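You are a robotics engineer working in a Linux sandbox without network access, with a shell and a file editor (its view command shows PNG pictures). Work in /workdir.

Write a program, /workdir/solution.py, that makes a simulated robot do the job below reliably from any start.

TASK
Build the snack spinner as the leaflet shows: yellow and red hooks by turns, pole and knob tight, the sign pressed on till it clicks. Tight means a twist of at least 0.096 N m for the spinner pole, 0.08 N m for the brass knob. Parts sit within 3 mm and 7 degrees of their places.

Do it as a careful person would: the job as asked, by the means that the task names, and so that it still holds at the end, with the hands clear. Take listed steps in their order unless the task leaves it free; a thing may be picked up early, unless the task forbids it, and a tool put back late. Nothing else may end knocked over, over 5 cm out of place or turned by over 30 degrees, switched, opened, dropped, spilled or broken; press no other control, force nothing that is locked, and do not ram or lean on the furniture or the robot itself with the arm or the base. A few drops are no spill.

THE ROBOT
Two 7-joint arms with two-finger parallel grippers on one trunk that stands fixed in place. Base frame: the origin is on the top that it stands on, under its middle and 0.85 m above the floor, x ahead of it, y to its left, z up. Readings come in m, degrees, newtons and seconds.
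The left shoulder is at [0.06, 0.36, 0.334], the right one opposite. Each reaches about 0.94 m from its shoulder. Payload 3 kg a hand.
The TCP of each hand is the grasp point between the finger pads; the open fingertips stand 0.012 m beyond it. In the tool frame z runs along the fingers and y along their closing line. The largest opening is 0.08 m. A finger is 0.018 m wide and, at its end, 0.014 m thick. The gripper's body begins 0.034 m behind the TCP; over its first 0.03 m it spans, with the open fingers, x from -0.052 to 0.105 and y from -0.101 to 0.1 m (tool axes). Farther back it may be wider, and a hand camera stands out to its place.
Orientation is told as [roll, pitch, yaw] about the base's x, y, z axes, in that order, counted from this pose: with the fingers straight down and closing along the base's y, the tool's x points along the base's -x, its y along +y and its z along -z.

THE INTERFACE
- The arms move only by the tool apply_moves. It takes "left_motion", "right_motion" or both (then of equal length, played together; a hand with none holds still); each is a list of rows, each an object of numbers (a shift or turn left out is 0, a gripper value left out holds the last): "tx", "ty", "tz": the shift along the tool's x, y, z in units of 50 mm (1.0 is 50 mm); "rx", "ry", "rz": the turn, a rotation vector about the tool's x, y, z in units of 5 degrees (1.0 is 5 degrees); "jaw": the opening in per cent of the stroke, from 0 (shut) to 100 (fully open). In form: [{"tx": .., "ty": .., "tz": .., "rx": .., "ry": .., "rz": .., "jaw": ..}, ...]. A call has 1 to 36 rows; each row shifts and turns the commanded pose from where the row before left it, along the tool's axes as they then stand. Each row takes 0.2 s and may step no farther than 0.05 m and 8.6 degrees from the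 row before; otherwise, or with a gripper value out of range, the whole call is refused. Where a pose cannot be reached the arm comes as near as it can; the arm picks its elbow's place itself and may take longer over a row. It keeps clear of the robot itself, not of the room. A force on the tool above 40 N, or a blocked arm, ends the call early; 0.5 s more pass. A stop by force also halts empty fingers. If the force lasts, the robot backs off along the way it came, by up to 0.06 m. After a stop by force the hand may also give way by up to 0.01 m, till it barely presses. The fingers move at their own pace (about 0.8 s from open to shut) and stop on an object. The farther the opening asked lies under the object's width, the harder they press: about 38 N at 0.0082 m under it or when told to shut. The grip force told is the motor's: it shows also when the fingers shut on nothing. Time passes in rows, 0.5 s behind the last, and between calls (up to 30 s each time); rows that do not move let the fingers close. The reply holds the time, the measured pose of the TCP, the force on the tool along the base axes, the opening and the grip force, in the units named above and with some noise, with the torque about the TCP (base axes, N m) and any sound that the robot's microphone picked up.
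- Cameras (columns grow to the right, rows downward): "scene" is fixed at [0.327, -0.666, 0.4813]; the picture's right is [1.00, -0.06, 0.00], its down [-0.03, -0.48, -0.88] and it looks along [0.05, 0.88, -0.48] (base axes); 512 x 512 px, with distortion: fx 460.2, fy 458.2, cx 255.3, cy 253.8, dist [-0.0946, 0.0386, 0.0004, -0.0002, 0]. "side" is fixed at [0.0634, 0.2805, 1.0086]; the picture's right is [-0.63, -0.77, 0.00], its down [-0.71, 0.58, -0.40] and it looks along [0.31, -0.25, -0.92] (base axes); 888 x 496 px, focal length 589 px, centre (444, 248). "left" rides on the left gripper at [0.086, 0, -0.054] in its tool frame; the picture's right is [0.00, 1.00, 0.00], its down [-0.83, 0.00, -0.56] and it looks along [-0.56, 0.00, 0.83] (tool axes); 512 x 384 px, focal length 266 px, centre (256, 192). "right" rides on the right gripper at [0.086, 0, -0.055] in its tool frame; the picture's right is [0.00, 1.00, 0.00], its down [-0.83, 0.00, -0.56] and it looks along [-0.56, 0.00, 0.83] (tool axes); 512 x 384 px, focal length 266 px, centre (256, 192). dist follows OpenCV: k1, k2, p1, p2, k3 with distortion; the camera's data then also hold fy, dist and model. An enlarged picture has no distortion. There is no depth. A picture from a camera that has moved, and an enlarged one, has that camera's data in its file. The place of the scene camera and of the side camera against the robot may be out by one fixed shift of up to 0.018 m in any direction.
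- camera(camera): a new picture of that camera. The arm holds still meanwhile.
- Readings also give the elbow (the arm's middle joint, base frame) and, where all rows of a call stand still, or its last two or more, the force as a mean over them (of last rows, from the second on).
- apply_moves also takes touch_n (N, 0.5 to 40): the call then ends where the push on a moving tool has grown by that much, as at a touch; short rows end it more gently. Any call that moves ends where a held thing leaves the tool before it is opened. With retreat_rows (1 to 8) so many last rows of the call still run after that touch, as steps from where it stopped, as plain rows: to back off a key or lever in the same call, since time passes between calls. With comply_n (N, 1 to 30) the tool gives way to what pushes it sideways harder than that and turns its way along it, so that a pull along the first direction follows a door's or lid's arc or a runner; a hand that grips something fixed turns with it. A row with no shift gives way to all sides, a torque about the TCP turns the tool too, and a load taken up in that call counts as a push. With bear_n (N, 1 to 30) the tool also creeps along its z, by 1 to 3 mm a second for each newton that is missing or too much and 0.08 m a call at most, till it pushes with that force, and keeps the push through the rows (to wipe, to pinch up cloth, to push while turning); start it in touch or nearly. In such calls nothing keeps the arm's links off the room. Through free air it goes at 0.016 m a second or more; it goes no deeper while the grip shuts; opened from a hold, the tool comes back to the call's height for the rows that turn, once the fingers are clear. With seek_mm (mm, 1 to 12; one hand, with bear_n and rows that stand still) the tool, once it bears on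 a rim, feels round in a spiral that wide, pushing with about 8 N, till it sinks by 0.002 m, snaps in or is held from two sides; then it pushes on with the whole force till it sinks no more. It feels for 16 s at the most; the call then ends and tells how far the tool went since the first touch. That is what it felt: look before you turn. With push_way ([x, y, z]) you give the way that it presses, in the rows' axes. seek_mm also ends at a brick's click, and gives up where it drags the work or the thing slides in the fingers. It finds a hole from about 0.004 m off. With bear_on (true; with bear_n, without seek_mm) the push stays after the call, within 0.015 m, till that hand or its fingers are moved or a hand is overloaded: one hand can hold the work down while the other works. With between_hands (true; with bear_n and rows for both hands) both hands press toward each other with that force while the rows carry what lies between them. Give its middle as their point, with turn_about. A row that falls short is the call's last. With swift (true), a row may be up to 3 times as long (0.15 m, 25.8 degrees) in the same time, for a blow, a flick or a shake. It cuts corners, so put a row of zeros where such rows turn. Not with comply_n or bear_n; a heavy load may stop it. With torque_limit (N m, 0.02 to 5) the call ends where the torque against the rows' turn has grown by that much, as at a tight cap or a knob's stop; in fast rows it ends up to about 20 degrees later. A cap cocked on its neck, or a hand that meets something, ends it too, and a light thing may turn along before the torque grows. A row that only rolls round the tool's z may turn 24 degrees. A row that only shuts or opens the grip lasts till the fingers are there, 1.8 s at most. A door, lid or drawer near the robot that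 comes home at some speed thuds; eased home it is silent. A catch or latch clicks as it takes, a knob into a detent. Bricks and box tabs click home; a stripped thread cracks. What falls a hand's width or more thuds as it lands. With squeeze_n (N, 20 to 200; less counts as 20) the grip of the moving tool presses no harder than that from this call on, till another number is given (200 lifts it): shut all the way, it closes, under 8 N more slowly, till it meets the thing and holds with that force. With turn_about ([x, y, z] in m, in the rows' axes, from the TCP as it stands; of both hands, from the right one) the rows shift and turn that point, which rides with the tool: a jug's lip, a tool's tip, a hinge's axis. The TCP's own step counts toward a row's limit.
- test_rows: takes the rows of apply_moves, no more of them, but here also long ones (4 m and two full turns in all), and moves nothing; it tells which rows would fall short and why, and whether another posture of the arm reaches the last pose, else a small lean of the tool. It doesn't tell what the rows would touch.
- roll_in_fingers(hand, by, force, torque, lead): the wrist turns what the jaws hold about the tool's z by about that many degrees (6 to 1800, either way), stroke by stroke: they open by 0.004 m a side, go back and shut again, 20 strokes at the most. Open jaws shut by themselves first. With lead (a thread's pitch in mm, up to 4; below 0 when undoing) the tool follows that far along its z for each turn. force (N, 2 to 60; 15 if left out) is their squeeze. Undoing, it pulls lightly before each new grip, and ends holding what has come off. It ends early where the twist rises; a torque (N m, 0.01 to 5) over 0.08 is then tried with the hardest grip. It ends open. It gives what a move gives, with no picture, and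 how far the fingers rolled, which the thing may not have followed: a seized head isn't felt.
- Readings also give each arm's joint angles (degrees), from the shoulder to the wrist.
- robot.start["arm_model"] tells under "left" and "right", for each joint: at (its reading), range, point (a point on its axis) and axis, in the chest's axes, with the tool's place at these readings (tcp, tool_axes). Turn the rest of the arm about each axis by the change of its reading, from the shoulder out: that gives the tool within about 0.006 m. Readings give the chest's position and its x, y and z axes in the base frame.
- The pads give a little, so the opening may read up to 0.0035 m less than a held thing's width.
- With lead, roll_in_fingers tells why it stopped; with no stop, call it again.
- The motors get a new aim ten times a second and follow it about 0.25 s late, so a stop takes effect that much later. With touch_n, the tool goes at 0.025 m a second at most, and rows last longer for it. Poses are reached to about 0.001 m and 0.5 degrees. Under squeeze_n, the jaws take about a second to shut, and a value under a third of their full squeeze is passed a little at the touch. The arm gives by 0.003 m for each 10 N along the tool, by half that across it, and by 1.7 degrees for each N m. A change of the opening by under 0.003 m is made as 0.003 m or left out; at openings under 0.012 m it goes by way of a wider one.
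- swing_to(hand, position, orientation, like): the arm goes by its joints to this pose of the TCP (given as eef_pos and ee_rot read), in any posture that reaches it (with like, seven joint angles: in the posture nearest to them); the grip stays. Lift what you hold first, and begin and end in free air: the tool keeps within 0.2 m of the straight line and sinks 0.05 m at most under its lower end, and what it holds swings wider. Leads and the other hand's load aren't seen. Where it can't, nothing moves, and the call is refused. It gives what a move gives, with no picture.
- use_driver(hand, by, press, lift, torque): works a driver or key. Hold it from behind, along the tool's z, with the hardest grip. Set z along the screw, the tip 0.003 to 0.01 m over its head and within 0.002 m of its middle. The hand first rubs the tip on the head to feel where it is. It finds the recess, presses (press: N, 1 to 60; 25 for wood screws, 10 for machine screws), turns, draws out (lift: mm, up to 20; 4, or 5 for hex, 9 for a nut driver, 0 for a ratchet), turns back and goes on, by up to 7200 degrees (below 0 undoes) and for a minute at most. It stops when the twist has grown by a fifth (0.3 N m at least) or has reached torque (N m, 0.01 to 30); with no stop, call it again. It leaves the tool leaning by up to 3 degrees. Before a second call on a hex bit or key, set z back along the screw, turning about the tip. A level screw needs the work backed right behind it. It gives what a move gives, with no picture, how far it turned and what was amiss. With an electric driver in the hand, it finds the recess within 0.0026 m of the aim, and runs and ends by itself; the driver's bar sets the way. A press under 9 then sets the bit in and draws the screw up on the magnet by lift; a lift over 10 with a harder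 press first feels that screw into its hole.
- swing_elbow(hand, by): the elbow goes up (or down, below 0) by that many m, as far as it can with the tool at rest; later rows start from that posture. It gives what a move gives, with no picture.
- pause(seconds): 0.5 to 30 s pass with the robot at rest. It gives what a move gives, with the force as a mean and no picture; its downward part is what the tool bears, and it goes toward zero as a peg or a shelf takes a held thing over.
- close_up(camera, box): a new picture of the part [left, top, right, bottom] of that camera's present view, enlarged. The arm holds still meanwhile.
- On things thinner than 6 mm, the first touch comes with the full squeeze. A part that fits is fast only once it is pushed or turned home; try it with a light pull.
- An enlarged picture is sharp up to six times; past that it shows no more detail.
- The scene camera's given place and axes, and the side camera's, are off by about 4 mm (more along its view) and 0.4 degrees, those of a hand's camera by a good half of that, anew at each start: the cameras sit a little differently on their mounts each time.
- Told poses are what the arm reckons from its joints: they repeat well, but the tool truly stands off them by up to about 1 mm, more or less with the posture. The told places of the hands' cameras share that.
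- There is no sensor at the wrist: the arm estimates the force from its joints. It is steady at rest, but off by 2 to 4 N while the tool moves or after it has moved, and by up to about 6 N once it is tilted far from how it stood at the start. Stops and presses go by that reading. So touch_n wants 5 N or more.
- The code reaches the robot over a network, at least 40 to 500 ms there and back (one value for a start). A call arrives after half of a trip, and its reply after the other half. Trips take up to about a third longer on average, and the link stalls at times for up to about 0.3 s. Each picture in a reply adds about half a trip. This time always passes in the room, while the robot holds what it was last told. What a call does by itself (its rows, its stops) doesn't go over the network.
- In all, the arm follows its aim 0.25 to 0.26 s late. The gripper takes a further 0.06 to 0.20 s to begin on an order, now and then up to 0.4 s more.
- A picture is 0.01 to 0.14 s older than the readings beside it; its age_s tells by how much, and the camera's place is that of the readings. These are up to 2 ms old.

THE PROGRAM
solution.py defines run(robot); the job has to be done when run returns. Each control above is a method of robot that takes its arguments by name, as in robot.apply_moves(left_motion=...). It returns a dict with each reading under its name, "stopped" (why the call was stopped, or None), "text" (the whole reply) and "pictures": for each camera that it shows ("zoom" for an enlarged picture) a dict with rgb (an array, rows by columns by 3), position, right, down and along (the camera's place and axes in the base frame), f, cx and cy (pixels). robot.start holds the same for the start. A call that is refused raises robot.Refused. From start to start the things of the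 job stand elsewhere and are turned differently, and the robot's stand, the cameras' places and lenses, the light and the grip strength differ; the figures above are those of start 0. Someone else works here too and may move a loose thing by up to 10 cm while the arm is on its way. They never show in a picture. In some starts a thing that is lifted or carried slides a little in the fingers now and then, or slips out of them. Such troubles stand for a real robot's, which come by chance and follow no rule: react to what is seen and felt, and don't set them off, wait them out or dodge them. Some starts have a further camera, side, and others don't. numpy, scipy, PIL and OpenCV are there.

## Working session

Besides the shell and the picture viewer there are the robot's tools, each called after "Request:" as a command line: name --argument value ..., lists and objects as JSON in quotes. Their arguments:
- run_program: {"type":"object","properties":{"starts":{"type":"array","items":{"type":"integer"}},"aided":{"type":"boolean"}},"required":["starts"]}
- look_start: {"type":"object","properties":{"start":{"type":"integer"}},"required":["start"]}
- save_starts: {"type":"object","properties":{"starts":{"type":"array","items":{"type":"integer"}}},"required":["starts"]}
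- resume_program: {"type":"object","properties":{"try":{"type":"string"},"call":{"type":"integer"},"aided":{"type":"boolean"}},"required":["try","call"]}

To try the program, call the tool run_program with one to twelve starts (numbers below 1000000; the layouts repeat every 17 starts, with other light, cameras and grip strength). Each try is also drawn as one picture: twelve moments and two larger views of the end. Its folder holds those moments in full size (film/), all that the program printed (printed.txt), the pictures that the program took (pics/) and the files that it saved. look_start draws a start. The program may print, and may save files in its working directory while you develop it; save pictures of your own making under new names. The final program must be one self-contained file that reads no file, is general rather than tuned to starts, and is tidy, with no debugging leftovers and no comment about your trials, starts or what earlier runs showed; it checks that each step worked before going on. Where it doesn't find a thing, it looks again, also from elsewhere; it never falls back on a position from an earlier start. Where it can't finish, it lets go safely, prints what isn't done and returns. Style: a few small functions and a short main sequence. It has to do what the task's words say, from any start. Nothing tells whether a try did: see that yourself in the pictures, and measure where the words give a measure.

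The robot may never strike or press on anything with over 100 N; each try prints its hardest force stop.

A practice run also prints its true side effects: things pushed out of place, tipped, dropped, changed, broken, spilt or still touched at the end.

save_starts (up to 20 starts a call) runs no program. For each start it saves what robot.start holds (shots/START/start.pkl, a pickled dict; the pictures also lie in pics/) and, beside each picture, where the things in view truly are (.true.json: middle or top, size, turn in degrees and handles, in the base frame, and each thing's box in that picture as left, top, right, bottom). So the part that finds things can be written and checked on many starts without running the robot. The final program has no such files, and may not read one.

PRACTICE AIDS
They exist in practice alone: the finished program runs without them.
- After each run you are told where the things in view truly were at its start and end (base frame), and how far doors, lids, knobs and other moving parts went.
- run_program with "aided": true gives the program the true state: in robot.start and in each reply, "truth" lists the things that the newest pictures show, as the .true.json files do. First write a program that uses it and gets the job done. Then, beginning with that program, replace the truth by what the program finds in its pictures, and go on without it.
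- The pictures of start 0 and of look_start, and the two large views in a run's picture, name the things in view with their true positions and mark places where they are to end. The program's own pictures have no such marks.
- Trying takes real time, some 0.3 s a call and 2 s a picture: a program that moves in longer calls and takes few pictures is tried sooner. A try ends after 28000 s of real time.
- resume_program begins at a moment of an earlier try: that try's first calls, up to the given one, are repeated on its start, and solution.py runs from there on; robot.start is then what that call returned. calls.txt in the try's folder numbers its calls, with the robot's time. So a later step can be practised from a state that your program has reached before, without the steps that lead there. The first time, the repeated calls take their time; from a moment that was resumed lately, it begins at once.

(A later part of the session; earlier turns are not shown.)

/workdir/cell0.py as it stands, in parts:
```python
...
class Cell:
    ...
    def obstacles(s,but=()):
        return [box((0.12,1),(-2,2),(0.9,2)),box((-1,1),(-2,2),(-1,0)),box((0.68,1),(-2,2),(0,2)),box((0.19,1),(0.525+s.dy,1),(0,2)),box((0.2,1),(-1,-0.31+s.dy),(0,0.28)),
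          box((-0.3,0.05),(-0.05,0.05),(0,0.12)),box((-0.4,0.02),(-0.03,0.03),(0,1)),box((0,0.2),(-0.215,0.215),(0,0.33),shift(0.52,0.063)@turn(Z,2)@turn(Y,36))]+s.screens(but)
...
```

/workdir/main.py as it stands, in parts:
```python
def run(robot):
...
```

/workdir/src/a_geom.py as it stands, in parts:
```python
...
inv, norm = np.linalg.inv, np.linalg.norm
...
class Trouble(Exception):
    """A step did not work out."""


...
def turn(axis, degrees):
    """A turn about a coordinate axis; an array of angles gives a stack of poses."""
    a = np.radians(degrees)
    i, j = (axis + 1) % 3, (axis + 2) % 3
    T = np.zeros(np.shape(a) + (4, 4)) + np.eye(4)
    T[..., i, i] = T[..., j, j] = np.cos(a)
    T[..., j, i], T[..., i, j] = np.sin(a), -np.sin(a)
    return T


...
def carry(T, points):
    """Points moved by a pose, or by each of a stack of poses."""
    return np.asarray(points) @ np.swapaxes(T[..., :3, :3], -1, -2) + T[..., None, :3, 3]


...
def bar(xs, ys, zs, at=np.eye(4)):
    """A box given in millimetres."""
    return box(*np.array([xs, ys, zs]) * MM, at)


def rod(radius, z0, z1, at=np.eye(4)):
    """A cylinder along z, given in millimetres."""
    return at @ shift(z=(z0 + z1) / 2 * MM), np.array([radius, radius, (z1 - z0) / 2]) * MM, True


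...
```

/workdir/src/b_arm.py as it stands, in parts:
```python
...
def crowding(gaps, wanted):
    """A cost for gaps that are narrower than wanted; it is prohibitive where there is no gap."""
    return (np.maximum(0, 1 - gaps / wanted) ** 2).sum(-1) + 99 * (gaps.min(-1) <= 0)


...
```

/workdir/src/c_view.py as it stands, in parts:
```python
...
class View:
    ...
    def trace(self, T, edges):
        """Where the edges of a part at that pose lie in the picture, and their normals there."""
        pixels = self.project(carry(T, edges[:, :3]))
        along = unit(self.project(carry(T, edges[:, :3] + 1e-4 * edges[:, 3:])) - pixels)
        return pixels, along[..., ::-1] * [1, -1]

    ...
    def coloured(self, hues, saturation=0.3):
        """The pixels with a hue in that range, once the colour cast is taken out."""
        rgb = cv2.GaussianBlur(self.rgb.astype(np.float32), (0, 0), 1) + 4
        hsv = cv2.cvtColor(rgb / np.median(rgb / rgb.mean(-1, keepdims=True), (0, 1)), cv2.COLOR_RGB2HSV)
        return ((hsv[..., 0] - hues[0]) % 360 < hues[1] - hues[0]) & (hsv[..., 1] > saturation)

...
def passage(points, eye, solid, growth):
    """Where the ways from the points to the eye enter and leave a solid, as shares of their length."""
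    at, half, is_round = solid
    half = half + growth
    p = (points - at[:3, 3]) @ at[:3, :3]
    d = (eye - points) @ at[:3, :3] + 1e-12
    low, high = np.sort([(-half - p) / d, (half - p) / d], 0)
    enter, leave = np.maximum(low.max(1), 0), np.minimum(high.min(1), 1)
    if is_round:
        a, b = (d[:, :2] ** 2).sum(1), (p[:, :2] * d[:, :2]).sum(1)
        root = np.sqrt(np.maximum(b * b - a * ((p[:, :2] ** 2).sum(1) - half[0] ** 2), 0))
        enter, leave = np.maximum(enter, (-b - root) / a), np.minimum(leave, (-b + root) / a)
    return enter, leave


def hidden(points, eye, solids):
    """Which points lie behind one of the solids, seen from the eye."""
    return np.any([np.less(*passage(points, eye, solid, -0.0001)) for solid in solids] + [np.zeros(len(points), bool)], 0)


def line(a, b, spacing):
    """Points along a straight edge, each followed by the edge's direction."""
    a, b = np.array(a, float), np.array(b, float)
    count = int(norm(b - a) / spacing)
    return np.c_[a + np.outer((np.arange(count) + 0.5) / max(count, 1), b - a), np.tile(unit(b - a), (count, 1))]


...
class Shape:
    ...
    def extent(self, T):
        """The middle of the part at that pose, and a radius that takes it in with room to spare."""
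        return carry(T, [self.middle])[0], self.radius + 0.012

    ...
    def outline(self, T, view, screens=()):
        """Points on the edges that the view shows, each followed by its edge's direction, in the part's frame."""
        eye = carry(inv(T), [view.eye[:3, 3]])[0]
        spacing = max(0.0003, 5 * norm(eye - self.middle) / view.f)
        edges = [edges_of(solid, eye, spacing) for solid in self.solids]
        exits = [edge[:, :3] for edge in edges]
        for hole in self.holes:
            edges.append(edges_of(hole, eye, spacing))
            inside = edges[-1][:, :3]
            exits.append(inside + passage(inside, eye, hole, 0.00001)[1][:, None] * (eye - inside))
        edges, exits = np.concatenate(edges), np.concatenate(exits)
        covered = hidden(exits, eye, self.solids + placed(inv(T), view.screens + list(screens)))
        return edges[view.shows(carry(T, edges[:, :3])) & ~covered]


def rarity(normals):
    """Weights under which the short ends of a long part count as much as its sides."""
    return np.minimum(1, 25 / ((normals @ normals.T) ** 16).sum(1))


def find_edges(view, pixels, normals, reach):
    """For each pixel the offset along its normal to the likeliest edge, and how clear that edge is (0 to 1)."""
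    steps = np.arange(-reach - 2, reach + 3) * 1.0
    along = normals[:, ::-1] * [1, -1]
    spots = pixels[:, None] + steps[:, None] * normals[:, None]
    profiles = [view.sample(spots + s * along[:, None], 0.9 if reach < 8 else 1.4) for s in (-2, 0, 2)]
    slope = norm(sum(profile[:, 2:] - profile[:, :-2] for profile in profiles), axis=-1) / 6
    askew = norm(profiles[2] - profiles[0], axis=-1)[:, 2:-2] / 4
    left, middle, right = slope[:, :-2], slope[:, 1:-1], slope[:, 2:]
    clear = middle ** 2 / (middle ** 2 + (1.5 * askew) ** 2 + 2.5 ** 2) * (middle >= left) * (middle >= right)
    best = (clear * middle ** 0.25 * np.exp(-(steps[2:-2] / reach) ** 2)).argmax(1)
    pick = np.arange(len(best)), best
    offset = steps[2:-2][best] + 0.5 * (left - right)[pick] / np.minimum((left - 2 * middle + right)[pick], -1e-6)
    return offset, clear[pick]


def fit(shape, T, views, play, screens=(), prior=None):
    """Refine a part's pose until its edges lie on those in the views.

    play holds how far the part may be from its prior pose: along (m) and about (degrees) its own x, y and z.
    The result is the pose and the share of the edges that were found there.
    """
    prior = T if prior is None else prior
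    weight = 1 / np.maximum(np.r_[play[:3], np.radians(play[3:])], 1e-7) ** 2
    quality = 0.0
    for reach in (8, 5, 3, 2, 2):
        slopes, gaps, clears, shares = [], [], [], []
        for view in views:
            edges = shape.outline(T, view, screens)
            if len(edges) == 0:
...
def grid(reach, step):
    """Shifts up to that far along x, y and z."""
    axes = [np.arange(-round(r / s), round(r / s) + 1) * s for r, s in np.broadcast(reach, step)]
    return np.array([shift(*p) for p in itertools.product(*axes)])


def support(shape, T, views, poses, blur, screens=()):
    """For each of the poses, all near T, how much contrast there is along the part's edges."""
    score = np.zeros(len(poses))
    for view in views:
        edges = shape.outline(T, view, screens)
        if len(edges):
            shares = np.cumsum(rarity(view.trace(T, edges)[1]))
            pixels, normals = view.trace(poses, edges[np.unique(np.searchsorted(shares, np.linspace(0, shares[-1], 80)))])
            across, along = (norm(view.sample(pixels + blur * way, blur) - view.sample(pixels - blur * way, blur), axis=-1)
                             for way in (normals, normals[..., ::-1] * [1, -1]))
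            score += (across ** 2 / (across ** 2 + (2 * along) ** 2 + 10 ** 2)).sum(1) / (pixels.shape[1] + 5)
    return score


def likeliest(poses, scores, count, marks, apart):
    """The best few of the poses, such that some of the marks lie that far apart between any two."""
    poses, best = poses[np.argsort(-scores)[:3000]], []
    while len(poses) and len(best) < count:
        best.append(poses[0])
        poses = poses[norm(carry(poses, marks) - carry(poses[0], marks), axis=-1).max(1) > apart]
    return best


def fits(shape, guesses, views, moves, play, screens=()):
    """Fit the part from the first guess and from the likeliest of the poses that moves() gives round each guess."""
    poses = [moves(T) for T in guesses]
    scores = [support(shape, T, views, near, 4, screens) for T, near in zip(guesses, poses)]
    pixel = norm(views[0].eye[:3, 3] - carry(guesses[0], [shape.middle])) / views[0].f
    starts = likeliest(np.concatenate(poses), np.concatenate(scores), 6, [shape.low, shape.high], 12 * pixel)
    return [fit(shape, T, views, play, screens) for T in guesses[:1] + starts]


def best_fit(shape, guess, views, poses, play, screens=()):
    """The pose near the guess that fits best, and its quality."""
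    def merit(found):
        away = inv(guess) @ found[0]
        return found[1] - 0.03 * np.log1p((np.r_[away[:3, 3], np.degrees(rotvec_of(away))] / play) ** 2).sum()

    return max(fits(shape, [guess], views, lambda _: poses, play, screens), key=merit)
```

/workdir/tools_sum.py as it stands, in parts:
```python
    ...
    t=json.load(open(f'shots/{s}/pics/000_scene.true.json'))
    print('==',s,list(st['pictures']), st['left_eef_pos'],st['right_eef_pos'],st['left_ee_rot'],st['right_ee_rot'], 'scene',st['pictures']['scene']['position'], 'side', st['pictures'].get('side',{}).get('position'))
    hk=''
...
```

```bash
cd /workdir && mkdir -p fin && cat > fin/1.py <<'EOF'
"""Build the snack spinner: pole, bearing ring, hub, brass knob, yellow and red hooks by turns, and the sign.

Each part is modelled by a few boxes and cylinders, and is found by fitting their edges to pictures from the hands'
cameras. Poses are 4 x 4 matrices; lengths are in metres unless millimetres are named, angles in degrees.
The main sequence is run(), at the end of the file.
"""
import itertools
import re

import cv2
import numpy as np
from numpy.linalg import inv, norm
from scipy.spatial.transform import Rotation

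X, Y, Z = 0, 1, 2
MM = 0.001
RANDOM = np.random.default_rng(0)


class Trouble(Exception):
    """A step did not work out."""


# ---------------------------------------------------------------- poses

def shift(x=0.0, y=0.0, z=0.0):
    T = np.eye(4)
    T[:3, 3] = x, y, z
    return T


def turn(axis, degrees):
    """A turn about a coordinate axis; an array of angles gives a stack of poses."""
    a = np.radians(degrees)
    i, j = (axis + 1) % 3, (axis + 2) % 3
    T = np.zeros(np.shape(a) + (4, 4)) + np.eye(4)
    T[..., i, i] = T[..., j, j] = np.cos(a)
    T[..., j, i], T[..., i, j] = np.sin(a), -np.sin(a)
    return T


def pose(position, rotvec):
    T = shift(*position)
    T[:3, :3] = Rotation.from_rotvec(rotvec).as_matrix()
    return T


def rotvec_of(T):
    return Rotation.from_matrix(T[:3, :3]).as_rotvec()


def above(T, height):
    return shift(z=height) @ T


def differ(a, b, distance, degrees):
    change = inv(a) @ b
    return norm(change[:3, 3]) > distance or np.degrees(norm(rotvec_of(change))) > degrees


def between(a, b, count):
    """So many evenly spaced poses that lead on from a and end at b."""
    change = inv(a) @ b
    return [a @ pose(change[:3, 3] * s, rotvec_of(change) * s) for s in np.linspace(0, 1, count + 1)[1:]]


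def grid(reach, step):
    """Shifts up to that far along x, y and z."""
    axes = [np.arange(-round(r / s), round(r / s) + 1) * s for r, s in np.broadcast(reach, step)]
    return np.array([shift(*p) for p in itertools.product(*axes)])


def carry(T, points):
    """Points moved by a pose, or by each of a stack of poses."""
    return np.asarray(points) @ np.swapaxes(T[..., :3, :3], -1, -2) + T[..., None, :3, 3]


def unit(v):
    return v / (norm(v, axis=-1, keepdims=True) + 1e-12)


def heading(v):
    return np.degrees(np.arctan2(v[Y], v[X]))


# ---------------------------------------------------------------- solids: (pose, half sizes, whether round)

def box(xs, ys, zs, at=np.eye(4)):
    low, high = np.array([xs, ys, zs], float).T
    return at @ shift(*(low + high) / 2), (high - low) / 2, False


def bar(xs, ys, zs, at=np.eye(4)):
    """A box given in millimetres."""
    return box(*np.array([xs, ys, zs]) * MM, at)


def rod(radius, z0, z1, at=np.eye(4)):
    """A cylinder along z, given in millimetres."""
    return at @ shift(z=(z0 + z1) / 2 * MM), np.array([radius, radius, (z1 - z0) / 2]) * MM, True


def placed(T, solids):
    return [(T @ at, half, is_round) for at, half, is_round in solids]


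def balls_around(solids):
    """Balls (x, y, z, radius) strung along the longest side of each solid."""
    balls = []
    for at, half, _ in solids:
        long, radius = half.argmax(), np.sort(half)[1]
        reach = half[long] - radius
        for s in np.linspace(-reach, reach, int(2 * reach / 0.02) + 2):
            balls.append((*(at[:3, 3] + s * at[:3, long]), radius))
    return balls


def moved_balls(T, balls):
    balls = np.asarray(balls, float)
    centres = carry(T, balls[:, :3])
    return np.concatenate([centres, np.broadcast_to(balls[:, 3:], centres.shape[:-1] + (1,))], -1)


def ball_gap(a, b):
    """The least gap between two sets of balls."""
    squares = (a[..., :, None, :3] ** 2).sum(-1) + (b[..., None, :, :3] ** 2).sum(-1)
    squares = squares - 2 * a[..., :3] @ np.swapaxes(b[..., :3], -1, -2)
    return (np.sqrt(abs(squares)) - a[..., :, None, 3] - b[..., None, :, 3]).min((-1, -2))


def gaps_to(balls, solids):
    """The gap between a set of balls and each of the solids."""
    at, half, is_round = map(np.array, zip(*solids))
    back, half, centres = (a.astype(np.float32) for a in (inv(at), half, balls[..., :3]))
    x, y, z = (abs(centres @ back[:, k, :3].T + back[:, k, 3]) for k in (X, Y, Z))
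    sides = [p - h for p, h in zip((np.where(is_round, np.hypot(x, y), x), y, z), half.T)]
    sides[Y] = np.where(is_round, sides[X], sides[Y])
    x, y, z = (np.maximum(side, 0) for side in sides)
    outside = np.sqrt(x * x + y * y * ~is_round + z * z)
    return (outside + np.minimum(np.maximum.reduce(sides), 0) - balls[..., 3:]).min(-2)


def crowding(gaps, wanted):
    """A cost for gaps that are narrower than wanted; it is prohibitive where there is no gap."""
    return (np.maximum(0, 1 - gaps / wanted) ** 2).sum(-1) + 99 * (gaps.min(-1) <= 0)


def passage(points, eye, solid, growth):
    """Where the ways from the points to the eye enter and leave a solid, as shares of their length."""
    at, half, is_round = solid
    half = half + growth
    p = (points - at[:3, 3]) @ at[:3, :3]
    d = (eye - points) @ at[:3, :3] + 1e-12
    low, high = np.sort([(-half - p) / d, (half - p) / d], 0)
    enter, leave = np.maximum(low.max(1), 0), np.minimum(high.min(1), 1)
    if is_round:
        a, b = (d[:, :2] ** 2).sum(1), (p[:, :2] * d[:, :2]).sum(1)
        root = np.sqrt(np.maximum(b * b - a * ((p[:, :2] ** 2).sum(1) - half[0] ** 2), 0))
        enter, leave = np.maximum(enter, (-b - root) / a), np.minimum(leave, (-b + root) / a)
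    return enter, leave


def hidden(points, eye, solids):
    """Which points lie behind one of the solids, seen from the eye."""
    behind = np.zeros(len(points), bool)
    for solid in solids:
        behind |= np.less(*passage(points, eye, solid, -0.0001))
    return behind


def line(a, b, spacing):
    """Points along a straight edge, each followed by the edge's direction."""
    a, b = np.array(a, float), np.array(b, float)
    count = int(norm(b - a) / spacing)
    return np.c_[a + np.outer((np.arange(count) + 0.5) / max(count, 1), b - a), np.tile(unit(b - a), (count, 1))]


def edges_of(solid, eye, spacing):
    """Points on the rims, corners and outline of a solid, each followed by its edge's direction."""
    at, half, is_round = solid
    if is_round:
        radius, _, height = half
        a = np.linspace(0, 2 * np.pi, int(2 * np.pi * radius / spacing) + 6, endpoint=False)
        edges = [np.c_[radius * np.cos(a), radius * np.sin(a), z + 0 * a, -np.sin(a), np.cos(a), 0 * a]
                 for z in {-height, height}]
        x, y, _ = carry(inv(at), [eye])[0]
        for side in (-1, 1) if np.hypot(x, y) > radius else ():
            b = np.arctan2(y, x) + side * np.arccos(radius / np.hypot(x, y))
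            edges.append(line(*[(radius * np.cos(b), radius * np.sin(b), z) for z in (-height, height)], spacing))
    else:
        corners = sorted(set(itertools.product(*zip(-half, half))))
        edges = [line(a, b, spacing) for a, b in itertools.combinations(corners, 2)
                 if np.count_nonzero(np.subtract(a, b)) == 1]
    edges = np.concatenate(edges)
    return np.c_[carry(at, edges[:, :3]), edges[:, 3:] @ at[:3, :3].T]


class Shape:
    """The form of a part: its solids, and the holes and marks on them."""

    def __init__(self, solids, holes=()):
        self.solids, self.holes = list(solids), list(holes)
        body = self.solids or self.holes
        corners = np.concatenate([carry(at, [half, -half]) for at, half, _ in body])
        self.low, self.high = corners.min(0), corners.max(0)
        self.middle, self.radius = (self.low + self.high) / 2, (self.high - self.low).max() / 2
        self.points = np.concatenate([edges_of(solid, np.zeros(3), self.radius / 10)[:, :3] for solid in body])

    def moved(self, T):
        return Shape(placed(T, self.solids), placed(T, self.holes))

    def extent(self, T):
        """The middle of the part at that pose, and a radius that takes it in with room to spare."""
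        return carry(T, [self.middle])[0], self.radius + 0.012

    def exposed(self, T, view, screens):
        """How well the view can show the part: 1 if all of it is in the picture and little behind the screens."""
        points = carry(T, self.points)
        free = np.mean(~hidden(points, view.eye[:3, 3], view.screens + screens))
        return np.mean(view.shows(points)) * min(1, free / 0.7)

    def outline(self, T, view, screens=()):
        """Points on the edges that the view shows, each followed by its edge's direction, in the part's frame."""
        eye = carry(inv(T), [view.eye[:3, 3]])[0]
        spacing = max(0.0003, 5 * norm(eye - self.middle) / view.f)
        edges = [edges_of(solid, eye, spacing) for solid in self.solids]
        exits = [edge[:, :3] for edge in edges]
        for hole in self.holes:
            edges.append(edges_of(hole, eye, spacing))
            inside = edges[-1][:, :3]
            exits.append(inside + passage(inside, eye, hole, 0.00001)[1][:, None] * (eye - inside))
        edges, exits = np.concatenate(edges), np.concatenate(exits)
        covered = hidden(exits, eye, self.solids + placed(inv(T), view.screens + list(screens)))
        return edges[view.shows(carry(T, edges[:, :3])) & ~covered]


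# ---------------------------------------------------------------- pictures

NUDGES = np.array([pose(v[:3], v[3:]) for v in np.eye(6) * 1e-6])  # for the slopes of a fit


def told_eye(picture):
    """The pose of a picture's camera: x to the right, y down and z ahead."""
    eye = shift(*picture["position"])
    eye[:3, :3] = Rotation.from_matrix(np.transpose([picture[k] for k in ("right", "down", "along")])).as_matrix()
    return eye


class View:
    """A picture, the pose of the camera that took it, and the robot's own solids that screen things from it."""

    def __init__(self, picture, eye, screens):
        self.picture, self.rgb = picture, picture["rgb"]
        self.eye, self.screens, self.blurred = eye, screens, {}
        self.f, self.centre = picture["f"], np.array([picture["cx"], picture["cy"]]) - 0.5
        self.size = np.array(self.rgb.shape[1::-1])

    def project(self, points):
        p = (points - self.eye[:3, 3]) @ self.eye[:3, :3]
        return self.centre + self.f * p[..., :2] / np.maximum(p[..., 2:], 1e-4)

    def shows(self, points):
        pixels = self.project(points)
        return ((pixels > 4) & (pixels < self.size - 4)).all(-1)

    def trace(self, T, edges):
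        """Where the edges of a part at that pose lie in the picture, and their normals there."""
        pixels = self.project(carry(T, edges[:, :3]))
        along = unit(self.project(carry(T, edges[:, :3] + 1e-4 * edges[:, 3:])) - pixels)
        return pixels, along[..., ::-1] * [1, -1]

    def rays(self, pixels):
        flat = (np.asarray(pixels, float) - self.centre) / self.f
        return unit(np.concatenate([flat, np.ones(flat.shape[:-1] + (1,))], -1)) @ self.eye[:3, :3].T

    def on_table(self, pixels):
        rays = self.rays(pixels)
        return self.eye[:3, 3] - rays * self.eye[Z, 3] / np.minimum(rays[..., 2:], -1e-3)

    def sample(self, pixels, blur):
        """The blurred colours at these pixels, on a scale that evens out the grain."""
        if blur not in self.blurred:
            self.blurred[blur] = cv2.GaussianBlur(np.sqrt(self.rgb.astype(np.float32) + 8) * 16, (0, 0), blur)
        columns, rows = np.moveaxis(pixels.astype(np.float32), -1, 0)
        return cv2.remap(self.blurred[blur], columns, rows, cv2.INTER_LINEAR, borderMode=cv2.BORDER_REPLICATE)

    def coloured(self, hues, saturation=0.3):
        """The pixels with a hue in that range, once the colour cast is taken out."""
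        rgb = cv2.GaussianBlur(self.rgb.astype(np.float32), (0, 0), 1) + 4
        hsv = cv2.cvtColor(rgb / np.median(rgb / rgb.mean(-1, keepdims=True), (0, 1)), cv2.COLOR_RGB2HSV)
        return ((hsv[..., 0] - hues[0]) % 360 < hues[1] - hues[0]) & (hsv[..., 1] > saturation)


def rarity(normals):
    """Weights under which the short ends of a long part count as much as its sides."""
    return np.minimum(1, 25 / ((normals @ normals.T) ** 16).sum(1))


def find_edges(view, pixels, normals, reach):
    """For each pixel the offset along its normal to the likeliest edge, and how clear that edge is (0 to 1)."""
    steps = np.arange(-reach - 2, reach + 3) * 1.0
    along = normals[:, ::-1] * [1, -1]
    spots = pixels[:, None] + steps[:, None] * normals[:, None]
    profiles = [view.sample(spots + s * along[:, None], 0.9 if reach < 8 else 1.4) for s in (-2, 0, 2)]
    slope = norm(sum(profile[:, 2:] - profile[:, :-2] for profile in profiles), axis=-1) / 6
    askew = norm(profiles[2] - profiles[0], axis=-1)[:, 2:-2] / 4
    left, middle, right = slope[:, :-2], slope[:, 1:-1], slope[:, 2:]
    clear = middle ** 2 / (middle ** 2 + (1.5 * askew) ** 2 + 2.5 ** 2) * (middle >= left) * (middle >= right)
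    best = (clear * middle ** 0.25 * np.exp(-(steps[2:-2] / reach) ** 2)).argmax(1)
    pick = np.arange(len(best)), best
    offset = steps[2:-2][best] + 0.5 * (left - right)[pick] / np.minimum((left - 2 * middle + right)[pick], -1e-6)
    return offset, clear[pick]


def matches(shape, T, view, screens, reach):
    """A row for each point of the outline: its gap to an edge, how clear that is, its weight and its six slopes."""
    edges = shape.outline(T, view, screens)
    if len(edges) == 0:
        return np.zeros((0, 9))
    pixels, normals = view.trace(T, edges)
    slopes = ((view.project(carry(T @ NUDGES, edges[:, :3])) - pixels) * normals).sum(-1).T / 1e-6
    return np.column_stack([*find_edges(view, pixels, normals, reach), rarity(normals), slopes])


def fit(shape, T, views, play, screens=(), prior=None):
    """Refine a part's pose until its edges lie on those in the views.

    play holds how far the part may be from its prior pose: along and about its own x, y and z.
    The result is the pose and its quality: the share of the edges that were found there.
    """
    prior = T if prior is None else prior
    weight = 1 / np.r_[play[:3], np.radians(play[3:])] ** 2
    for reach in (8, 5, 3, 2, 2):
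        rows = np.concatenate([matches(shape, T, view, screens, reach) for view in views])
        if len(rows) < 15:
            return T, 0.0
        (gaps, clears, shares), slopes = rows[:, :3].T, rows[:, 3:]
        away = inv(prior) @ T
        away, step = np.r_[away[:3, 3], rotvec_of(away)], np.zeros(6)
        for scale in reach * np.array([1, 0.6, 0.4, 0.3]):
            trusted = slopes.T * (0.3 * shares * clears / (1 + ((gaps - slopes @ step) / scale) ** 2) ** 2)
            step = np.linalg.solve(trusted @ slopes + np.diag(weight), trusted @ gaps - weight * away)
        T = T @ pose(step[:3], step[3:])
    return T, (clears * np.exp(-(gaps - slopes @ step) ** 2 / 3)) @ shares / (shares.sum() + 10)


def support(shape, T, views, poses, blur, screens=()):
    """For each of the poses, all near T, how much contrast there is along the part's edges."""
    score = np.zeros(len(poses))
    for view in views:
        edges = shape.outline(T, view, screens)
        if len(edges) == 0:
            continue
        shares = np.cumsum(rarity(view.trace(T, edges)[1]))
        pixels, normals = view.trace(poses, edges[np.unique(np.searchsorted(shares, np.linspace(0, shares[-1], 80)))])
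        across, along = (norm(view.sample(pixels + way, blur) - view.sample(pixels - way, blur), axis=-1)
                         for way in (blur * normals, blur * normals[..., ::-1] * [1, -1]))
        score += (across ** 2 / (across ** 2 + (2 * along) ** 2 + 10 ** 2)).sum(1) / (pixels.shape[1] + 5)
    return score


def likeliest(poses, scores, count, marks, apart):
    """The best few of the poses, such that some of the marks lie that far apart between any two."""
    poses, best = poses[np.argsort(-scores)[:3000]], []
    while len(poses) and len(best) < count:
        best.append(poses[0])
        poses = poses[norm(carry(poses, marks) - carry(poses[0], marks), axis=-1).max(1) > apart]
    return best


def fits(shape, guesses, views, moves, play, screens=()):
    """Fit the part from the first guess and from the likeliest of the poses that moves() gives round each guess."""
    poses = [moves(T) for T in guesses]
    scores = [support(shape, T, views, near, 4, screens) for T, near in zip(guesses, poses)]
    pixel = norm(views[0].eye[:3, 3] - carry(guesses[0], [shape.middle])) / views[0].f
    seeds = likeliest(np.concatenate(poses), np.concatenate(scores), 6, [shape.low, shape.high], 12 * pixel)
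    return [fit(shape, T, views, play, screens) for T in guesses[:1] + seeds]


def best_fit(shape, guess, views, poses, play, screens=()):
    """The pose near the guess that fits best, and its quality."""
    def merit(found):
        away = inv(guess) @ found[0]
        return found[1] - 0.03 * np.log1p((np.r_[away[:3, 3], np.degrees(rotvec_of(away))] / play) ** 2).sum()

    return max(fits(shape, [guess], views, lambda _: poses, play, screens), key=merit)
EOF
cat > fin/2.py <<'EOF'


# ---------------------------------------------------------------- the arms

DOWN = turn(Y, 180)  # the tool with its fingers straight down
CAMERA = shift(0.086, 0, -0.0545) @ turn(Y, -34.15) @ turn(Z, 90)  # in the tool frame
UPPER_ARM, FOREARM, WRIST = np.array([[0.0825, 0, 0.316], [-0.0825, 0, 0.384], [-0.088, 0, 0.207]])
PARKED = np.array([0, -60, 0, 125, 0, 85, -45.0])  # a posture that is out of the other arm's way
LOW_THINGS = box((0, 1), (-1, 1), (0, 0.035))  # whatever may lie on the table

# Balls that wrap each link, with some room to spare.
COLUMN_BALLS = [(0, 0, z, 0.094) for z in np.linspace(-0.33, -0.05, 8)] + [(0, 0.06, 0, 0.08), (0, -0.06, 0, 0.08)]
UPPER_BALLS = [(0, 0, 0.08, 0.08), (0, 0, 0.16, 0.075), (0.03, 0, 0.24, 0.075),
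               (0.0825, 0.05, 0.316, 0.075), (0.0825, -0.05, 0.316, 0.075)]
FORE_BALLS = [(-0.07, 0, 0.07, 0.075), (-0.0825, 0, 0.14, 0.075), (-0.0825, 0, 0.22, 0.085), (-0.0825, 0, 0.3, 0.085)]
BULGE_BALLS = [(0, -0.08, -0.08, 0.04)]
WRIST_BALLS = [(0, 0.04, 0, 0.065), (0, -0.04, 0, 0.065), (-0.088, 0, -0.03, 0.06)]
HAND_BALLS = [*[(0, y, z, 0.026) for y in np.linspace(-0.082, 0.082, 9) for z in (-0.055, -0.083)],
              (-0.039, 0, -0.06, 0.022), (-0.039, 0, -0.08, 0.022), (0.09, 0, -0.071, 0.026), (0.055, 0, -0.085, 0.015),
              (0, 0, -0.14, 0.052), (0, 0, -0.18, 0.052), (0, 0, -0.22, 0.052),
              (0.05, 0.05, -0.125, 0.03), (0.05, -0.05, -0.125, 0.03)]

# The edges of a finger that its hand's camera sees, as ranges of x, y and z in millimetres from the pad's middle.
FINGER_EDGES = [((8.79, 8.79), (9.47, 9.47), (-5, 8)), ((8.79, 8.79), (14.35, 14.35), (-5, 8)),
                ((8.79, 8.79), (3, 7), (-5.6, -5.6)), ((-8.79, -8.79), (1.5, 6), (-5.6, -5.6)),
                ((-7, 7), (8.35, 8.35), (-5.6, -5.6))]
OPEN_FINGERS = Shape([], [bar(xs, np.sort(side * np.add(ys, 40)), zs)
                          for xs, ys, zs in FINGER_EDGES for side in (-1, 1)])


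def finger_balls(opening):
    finger = [(x, y, 0.009, 0.003) for x in (-0.006, 0.006) for y in (0.003, 0.011)]
    finger += [(0, 0.007, 0, 0.01), (0, 0.016, -0.02, 0.014)]
    return [(x, side * (opening / 2 + y), z, radius) for side in (-1, 1) for x, y, z, radius in finger]


def hand_solids(opening):
    """The fingers and the palm, as far as they may hide things from a camera."""
    solids = [box((-0.021, 0.021), (-0.102, 0.102), (-0.1, -0.034))]
    for side in turn(Z, [0, 180]) @ shift(y=opening / 2):
        solids += [box((-0.0095, 0.0095), (0, 0.0145), (-0.007, 0.0125), side),
                   box((-0.011, 0.011), (0.006, 0.027), (-0.035, -0.006), side)]
    return solids


class Linkage:
    """The kinematics of an arm. A posture q is its seven joint angles; most methods also take a stack of them."""

    def __init__(self, model, chest):
        self.base = shift(*np.add(model["point"][0], chest))
        self.sense = np.sign(model["axis"][0][Z])  # of the joints that roll; the two arms are mirrored
        self.low, self.high = np.array(model["range"], float).T
        self.middle = (self.low + self.high) / 2

    def links(self, q):
        """Poses of the upper arm, the forearm, the wrist and the tool."""
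        a, b, c, d, e, f, g = np.moveaxis(q, -1, 0)
        upper = self.base @ turn(Z, self.sense * a) @ turn(Y, b) @ turn(Z, self.sense * c)
        fore = upper @ shift(*UPPER_ARM) @ turn(Y, d)
        wrist = fore @ shift(*FOREARM) @ turn(Z, self.sense * e) @ turn(Y, f)
        return upper, fore, wrist, wrist @ shift(*WRIST) @ turn(Z, self.sense * g)

    def postures(self, tool):
        """All postures that put the tool there, one for every few degrees of the last joint."""
        q7 = np.tile(np.arange(self.low[6], self.high[6], 8), 2)
        wrist = inv(self.base) @ tool @ turn(Z, -self.sense * q7) @ shift(*-WRIST)
        span, a, b = wrist[:, :3, 3], norm(UPPER_ARM), norm(FOREARM)
        with np.errstate(invalid="ignore"):
            bend = np.arccos(((span ** 2).sum(1) - a * a - b * b) / (2 * a * b))
            q4 = np.degrees(bend + np.arccos(UPPER_ARM @ FOREARM / (a * b)))
            in_fore = turn(Y, -q4)[:, :3, :3] @ UPPER_ARM + FOREARM
            in_wrist = np.einsum("nij,ni->nj", wrist[:, :3, :3], span)
            q5 = np.degrees(np.arcsin(-in_wrist[:, Y] / in_fore[:, X]))
        q5[len(q5) // 2:] = 180 - q5[len(q5) // 2:]
        q6 = np.degrees(np.arctan2(in_fore[:, X] * np.cos(np.radians(q5)), in_fore[:, Z])
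                        - np.arctan2(in_wrist[:, X], in_wrist[:, Z]))
        upper = wrist @ turn(Y, -q6) @ turn(Z, -q5) @ turn(Y, -q4)
        q1, q3 = heading([upper[:, X, Z], upper[:, Y, Z]]), heading([-upper[:, Z, X], upper[:, Z, Y]])
        q2 = np.degrees(np.arccos(np.clip(upper[:, Z, Z], -1, 1)))
        q = np.c_[self.sense * q1, q2, self.sense * q3, q4, self.sense * q5, q6, q7]
        q = np.r_[q, q * [1, -1, 1, 1, 1, 1, 1] + [180, 0, 180, 0, 0, 0, 0]]
        q = (q - self.middle + 180) % 360 - 180 + self.middle
        return q[self.slack(q) > 4]

    def slack(self, q):
        """Degrees left to the nearest joint limit."""
        return np.minimum(q - self.low, self.high - q).min(-1)

    def strain(self, q):
        """A cost that is low for an open posture with the elbow up."""
        elbow = self.links(q)[1][..., Z, 3]
        twisted = (((q - self.middle)[..., ::2] / (200, 150, 120, 300)) ** 2).sum(-1)
        return 3 * (0.66 - elbow) + 0.6 * np.maximum(0, 1 - self.slack(q) / 20) + twisted

    def balls(self, q, fingers):
        """The balls round each link, from the column to the hand."""
        upper, fore, wrist, tool = self.links(q)
        frames = self.base @ turn(Z, self.sense * q[..., 0]), upper, fore, wrist @ turn(Y, -q[..., 5]), wrist, tool
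        wraps = COLUMN_BALLS, UPPER_BALLS, FORE_BALLS, BULGE_BALLS, WRIST_BALLS, HAND_BALLS + fingers
        return list(map(moved_balls, frames, wraps))


def clearance(arm, q, fingers, solids, alone=False):
    """How far these postures keep from each solid, from the arm itself and from the other arm (alone: its column)."""
    column, upper, fore, bulge, wrist, hand = arm.balls(q, fingers)
    moving = np.concatenate([upper, fore, bulge, wrist, hand], -2)
    other = arm.other.balls(arm.other.joints, finger_balls(arm.other.width))
    gaps = [ball_gap(hand, np.concatenate([column, upper], -2)) - 0.01, ball_gap(hand, fore[..., :3, :]) + 0.02,
            ball_gap(wrist, column) + 0.01, ball_gap(bulge, column) - 0.012,
            ball_gap(moving, other[0] if alone else np.concatenate(other)) - 0.01]
    return np.concatenate([gaps_to(moving, solids), np.stack(gaps, -1)], -1)


def hand_cost(way, fingers, solids):
    """How narrow a way is for the hand. A way is a list of tool poses with short straight moves between them."""
    steps = np.array(way[:1] + [T for a, b in itertools.pairwise(way) for T in between(a, b, 3)])
    hand_gaps, finger_gaps = (gaps_to(moved_balls(steps, balls), solids).min(0) for balls in (HAND_BALLS, fingers))
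    return crowding(hand_gaps - 0.003, 0.03) + crowding(finger_gaps, 0.008)


def best_posture(arm, way, solids, alone):
    """The cost for the arm of following a way, and the posture to begin it in."""
    q = arm.postures(way[0])
    if len(q) == 0:
        return 99, None
    first = q = q[np.argsort(arm.strain(q))[:14]]
    cost = np.zeros(len(q))
    for k, tool in enumerate(way):
        if k:
            ahead = np.r_[arm.postures(tool), [q[0] + 360]]
            apart = abs(ahead[None] - q[:, None]).max(-1)
            q, cost = ahead[apart.argmin(1)], cost + 99 * (apart.min(1) > 40)
        cost = np.maximum(cost, arm.strain(q) + crowding(clearance(arm, q, [], solids, alone), 0.03))
    cost += norm(first - arm.joints, axis=1) / 600
    return cost.min(), first[cost.argmin()]


def choose(arm, ways, costs=0, fingers=None, solids=None, alone=False, enough=3):
    """The ways that the arm can follow, best first, each as (cost, index, first posture)."""
    fingers, solids = fingers or arm.fingers, solids or arm.cell.obstacles()
    costs, found = np.add(costs, [hand_cost(way, fingers, solids) for way in ways]), []
    for i in np.argsort(costs, kind="stable"):
        if costs[i] > 50 or (len(found) >= enough and costs[i] + 1 > found[enough - 1][0]):
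            break
        cost, q = best_posture(arm, ways[i], solids, alone)
        if costs[i] + cost < 50:
            found = sorted(found + [(costs[i] + cost, i, q)])
    return found


def least_cost(options):
    return options[0][0] if options else 99


def shortened(path, free):
    """The path with its needless corners cut, in hops of moderate length."""
    hops, a = [], 0
    while a < len(path) - 1:
        b = next(b for b in range(len(path) - 1, a, -1) if b == a + 1 or free(path[a], path[b]))
        hops.extend(np.linspace(path[a], path[b], int(abs(path[b] - path[a])[:6].max() / 50) + 2)[1:])
        a = b
    return hops


def route(arm, goal):
    """Postures that lead to the goal through free air, found by growing a random tree from each end; or None."""
    def free(a, b):
        q = np.linspace(a, b, int(abs(b - a).max() / 2.5) + 2)
        near_ends = end_gaps - 0.002 + 0.0004 * norm(q[:, None] - ends, axis=-1)[..., None]
        return (clearance(arm, q, fingers, solids) > np.minimum(margin, near_ends.min(1))).all()

    fingers, solids = arm.fingers, arm.cell.obstacles() + placed(arm.other.tool, arm.other.load) + [LOW_THINGS]
    ends, margin = np.array([arm.joints, goal]), 0.025
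    end_gaps, trees = clearance(arm, ends, fingers, solids), [[[q]] for q in ends]
    if free(*ends):
        return shortened(ends, free)
    for k in range(1200):
        margin = max(0.01, 0.025 - k / 20000)
        mine, theirs = trees[k % 2], trees[1 - k % 2]
        aim = ends[0] + RANDOM.random() * (goal - ends[0]) + RANDOM.normal(0, 15 + k / 20, 7)
        aim = np.clip(aim, arm.low + 6, arm.high - 6)
        branch = min(mine, key=lambda b: norm(b[-1] - aim))
        aim = branch[-1] + (aim - branch[-1]) * min(1, RANDOM.uniform(10, 60) / norm(aim - branch[-1]))
        if free(branch[-1], aim):
            mine.append(branch + [aim])
            meet = min(theirs, key=lambda b: norm(b[-1] - aim))
            if free(aim, meet[-1]):
                return shortened((mine[-1] + meet[::-1])[::-1 if k % 2 else 1], free)
    return None


class Arm(Linkage):
    """One arm: its readings, its moves and its camera."""

    def __init__(self, cell, name):
        super().__init__(cell.readings["arm_model"][name], cell.readings["chest position"])
        self.cell, self.robot, self.name = cell, cell.robot, name
        self.first_picture, self.camera_error = cell.readings["pictures"][name], np.eye(4)
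        self.held, self.grip, self.source = None, None, None  # the part carried, its pose in the hand, where it lay
        self.shunned = []  # postures in which the arm got blocked

    def read(self, key):
        return np.array(self.cell.readings[f"{self.name}_{key}"], float)

    @property
    def joints(self):
        return self.read("joint angles")

    @property
    def tool(self):
        roll, pitch, yaw = self.read("ee_rot")
        return shift(*self.read("eef_pos")) @ turn(Z, yaw) @ turn(Y, pitch) @ turn(X, roll) @ DOWN

    @property
    def width(self):
        return float(self.read("width"))

    @property
    def push(self):
        """The upward force on the tool."""
        return self.read("ft_force")[Z]

    @property
    def load(self):
        return placed(self.grip, self.held.shape.solids) if self.held else []

    @property
    def fingers(self):
        """Balls that wrap the fingers and what they carry."""
        return finger_balls(self.width) + balls_around(self.load)

    @property
    def other(self):
        return next(arm for arm in self.cell.arms if arm is not self)

    def strain(self, q):
        return super().strain(q) + sum(3 * np.exp(-(norm(q - blocked, axis=-1) / 50) ** 2) for blocked in self.shunned)

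    def call(self, control, **arguments):
        """Use one of the robot's controls and take in its reply; tell why it stopped early, if it did."""
        reply = getattr(self.robot, control)(**arguments)
        self.cell.readings.update(reply)
        self.cell.sounds += re.findall(r"heard: *(\w+)", reply["text"])
        if "blocked" in str(reply["stopped"]):
            self.shunned.append(self.joints)
        if self.held and (self.width < 0.003 or "left the tool" in str(reply["stopped"])):
            lost, self.held = self.held, None
            lost.base, lost.place, lost.dropped = None, None, True
            raise Trouble(f"the {lost.name} slipped out of the fingers")
        return reply["stopped"]

    def rows(self, rows, **options):
        return self.call("apply_moves", **{f"{self.name}_motion": rows}, **options)

    def unhindered(self, stopped):
        if stopped:
            raise Trouble(f"the {self.name} arm was stopped: {stopped}")

    def jaws(self, opening, squeeze=200):
        self.rows([{"jaw": float(np.clip(opening / 0.08 * 100, 0, 100))}], squeeze_n=squeeze)
        return self.width

    def follow(self, poses, **options):
        """Go through these poses, a row for each."""
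        steps = [inv(a) @ b for a, b in itertools.pairwise([self.tool, *poses])]
        rows = [np.r_[T[:3, 3] / 0.05, np.degrees(rotvec_of(T)) / 5].tolist() for T in steps]
        return self.rows([dict(zip(("tx", "ty", "tz", "rx", "ry", "rz"), row)) for row in rows], **options)

    def move(self, tool, step=0.01, **options):
        """Go straight to a pose, by rows of at most that step."""
        change = inv(self.tool) @ tool
        count = min(36, int(max(norm(change[:3, 3]) / step, norm(rotvec_of(change)) / 0.12)) + 1)
        return self.follow(between(self.tool, tool, count), **options)

    def settle(self, tool):
        """Go to a pose in free air and take out what the arm falls short by."""
        for _ in range(4):
            if differ(self.tool, tool, 0.0004, 0.29):
                self.unhindered(self.move(tool))

    def feel(self, tool):
        """Go slowly to a pose, but stop at a touch; tell how far the tool is short of it."""
        for _ in range(4):
            before = self.tool
            if not self.move(tool, 0.003, touch_n=6) or norm((self.tool - before)[:3, 3]) < 0.0015:
                break
        return norm((tool - self.tool)[:3, 3])

    def roll(self, degrees, lead=0.0, **options):
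        """Turn about the tool's z, following a thread of that lead."""
        count = int(abs(degrees) / 40) + 6
        row = {"rz": degrees / count / 5, "tz": degrees / count / 360 * lead / 0.05}
        self.unhindered(self.rows([row] * count, **options))

    def weigh(self):
        """The weight that hangs on the tool, as a mean at rest."""
        self.rows([{}] * 4)
        return -self.push

    def hop(self, q, halvings=2):
        """Go to a nearby posture by the joints or, where the robot declines that, by rows; tell if it is reached."""
        T = self.links(q)[3]
        angles = Rotation.from_matrix((T @ DOWN)[:3, :3]).as_euler("xyz", degrees=True)
        try:
            self.unhindered(self.call("swing_to", hand=self.name, position=T[:3, 3].tolist(),
                                      orientation=angles.tolist(), like=q.tolist()))
        except self.robot.Refused:
            if halvings and abs(q - self.joints).max() > 25:
                return self.hop((q + self.joints) / 2, halvings - 1) and self.hop(q, halvings - 1)
            self.unhindered(self.follow(self.links(np.linspace(self.joints, q, 25)[1:])[3]))
        return abs(self.joints - q).max() < 20 and norm((self.tool - T)[:3, 3]) < 0.01

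    def swing(self, goal):
        """Go to a posture through free air; tell whether the arm got there."""
        for _ in range(3):
            path = route(self, goal)
            if path is None:
                return False
            if all(self.hop(q) for q in path):
                return True
        return False

    def go(self, ways, costs=0, **limits):
        """Swing to the beginning of the best of these ways and tell which it was."""
        for _, i, q in choose(self, ways, costs, **limits)[:4]:
            if self.swing(q):
                return i
        raise Trouble(f"the {self.name} arm finds no way to where it is needed")

    def park(self):
        if abs(self.joints - PARKED).max() > 10:
            self.swing(PARKED)

    def view_from(self, tool):
        """What the hand's camera would take in with the tool at that pose."""
        screens = placed(tool, hand_solids(self.width) + self.load)
        return View(self.first_picture, tool @ CAMERA @ self.camera_error, screens)

    def picture(self, point=None, radius=None, load_screens=True):
        """A picture from the hand's camera; with a point, enlarged so that it just shows that radius round it."""
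        if point is None:
            reply = self.robot.camera(camera=self.name)
        else:
            whole = self.view_from(self.tool)
            share = whole.f * radius / carry(inv(whole.eye), [point])[0, Z] / (whole.size[1] / 2)
            size = whole.size * np.clip(share, 1 / 6, 1)
            corner = np.clip(whole.project(point) - size / 2, 0, whole.size - size).astype(int)
            reply = self.robot.close_up(camera=self.name, box=[int(v) for v in (*corner, *(corner + size))])
        picture = next(iter(reply["pictures"].values()))
        screens = [solid for arm in self.cell.arms
                   for solid in placed(arm.tool, hand_solids(arm.width) + (arm.load if load_screens else []))]
        return View(picture, told_eye(picture) @ self.camera_error, screens)

    def calibrate(self):
        """Find how the camera sits on its mount, from the edges of the open fingers; tell whether they show."""
        self.camera_error, tool, shape = np.eye(4), self.tool, OPEN_FINGERS
        views = [self.picture(point, 0.018) for point in carry(tool, [(0.005, 0.047, 0), (0.005, -0.047, 0)])]
        views = [View(view.picture, view.eye, []) for view in views]
        poses = tool @ CAMERA @ grid((0.007, 0.007, 0.01), (0.001, 0.001, 0.002)) @ inv(CAMERA)
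        seeds = likeliest(poses, support(shape, tool, views, poses, 4), 6, [shape.low, shape.high], 0.001)
        found = [fit(shape, T, views, (0.004, 0.004, 0.004, 0.2, 0.2, 0.2), prior=tool) for T in seeds]
        T, quality = max(found, key=lambda f: f[1])
        self.camera_error = inv(views[0].eye) @ tool @ inv(T) @ views[0].eye
        return quality > 0.5
EOF
```

```text
(no output)
```

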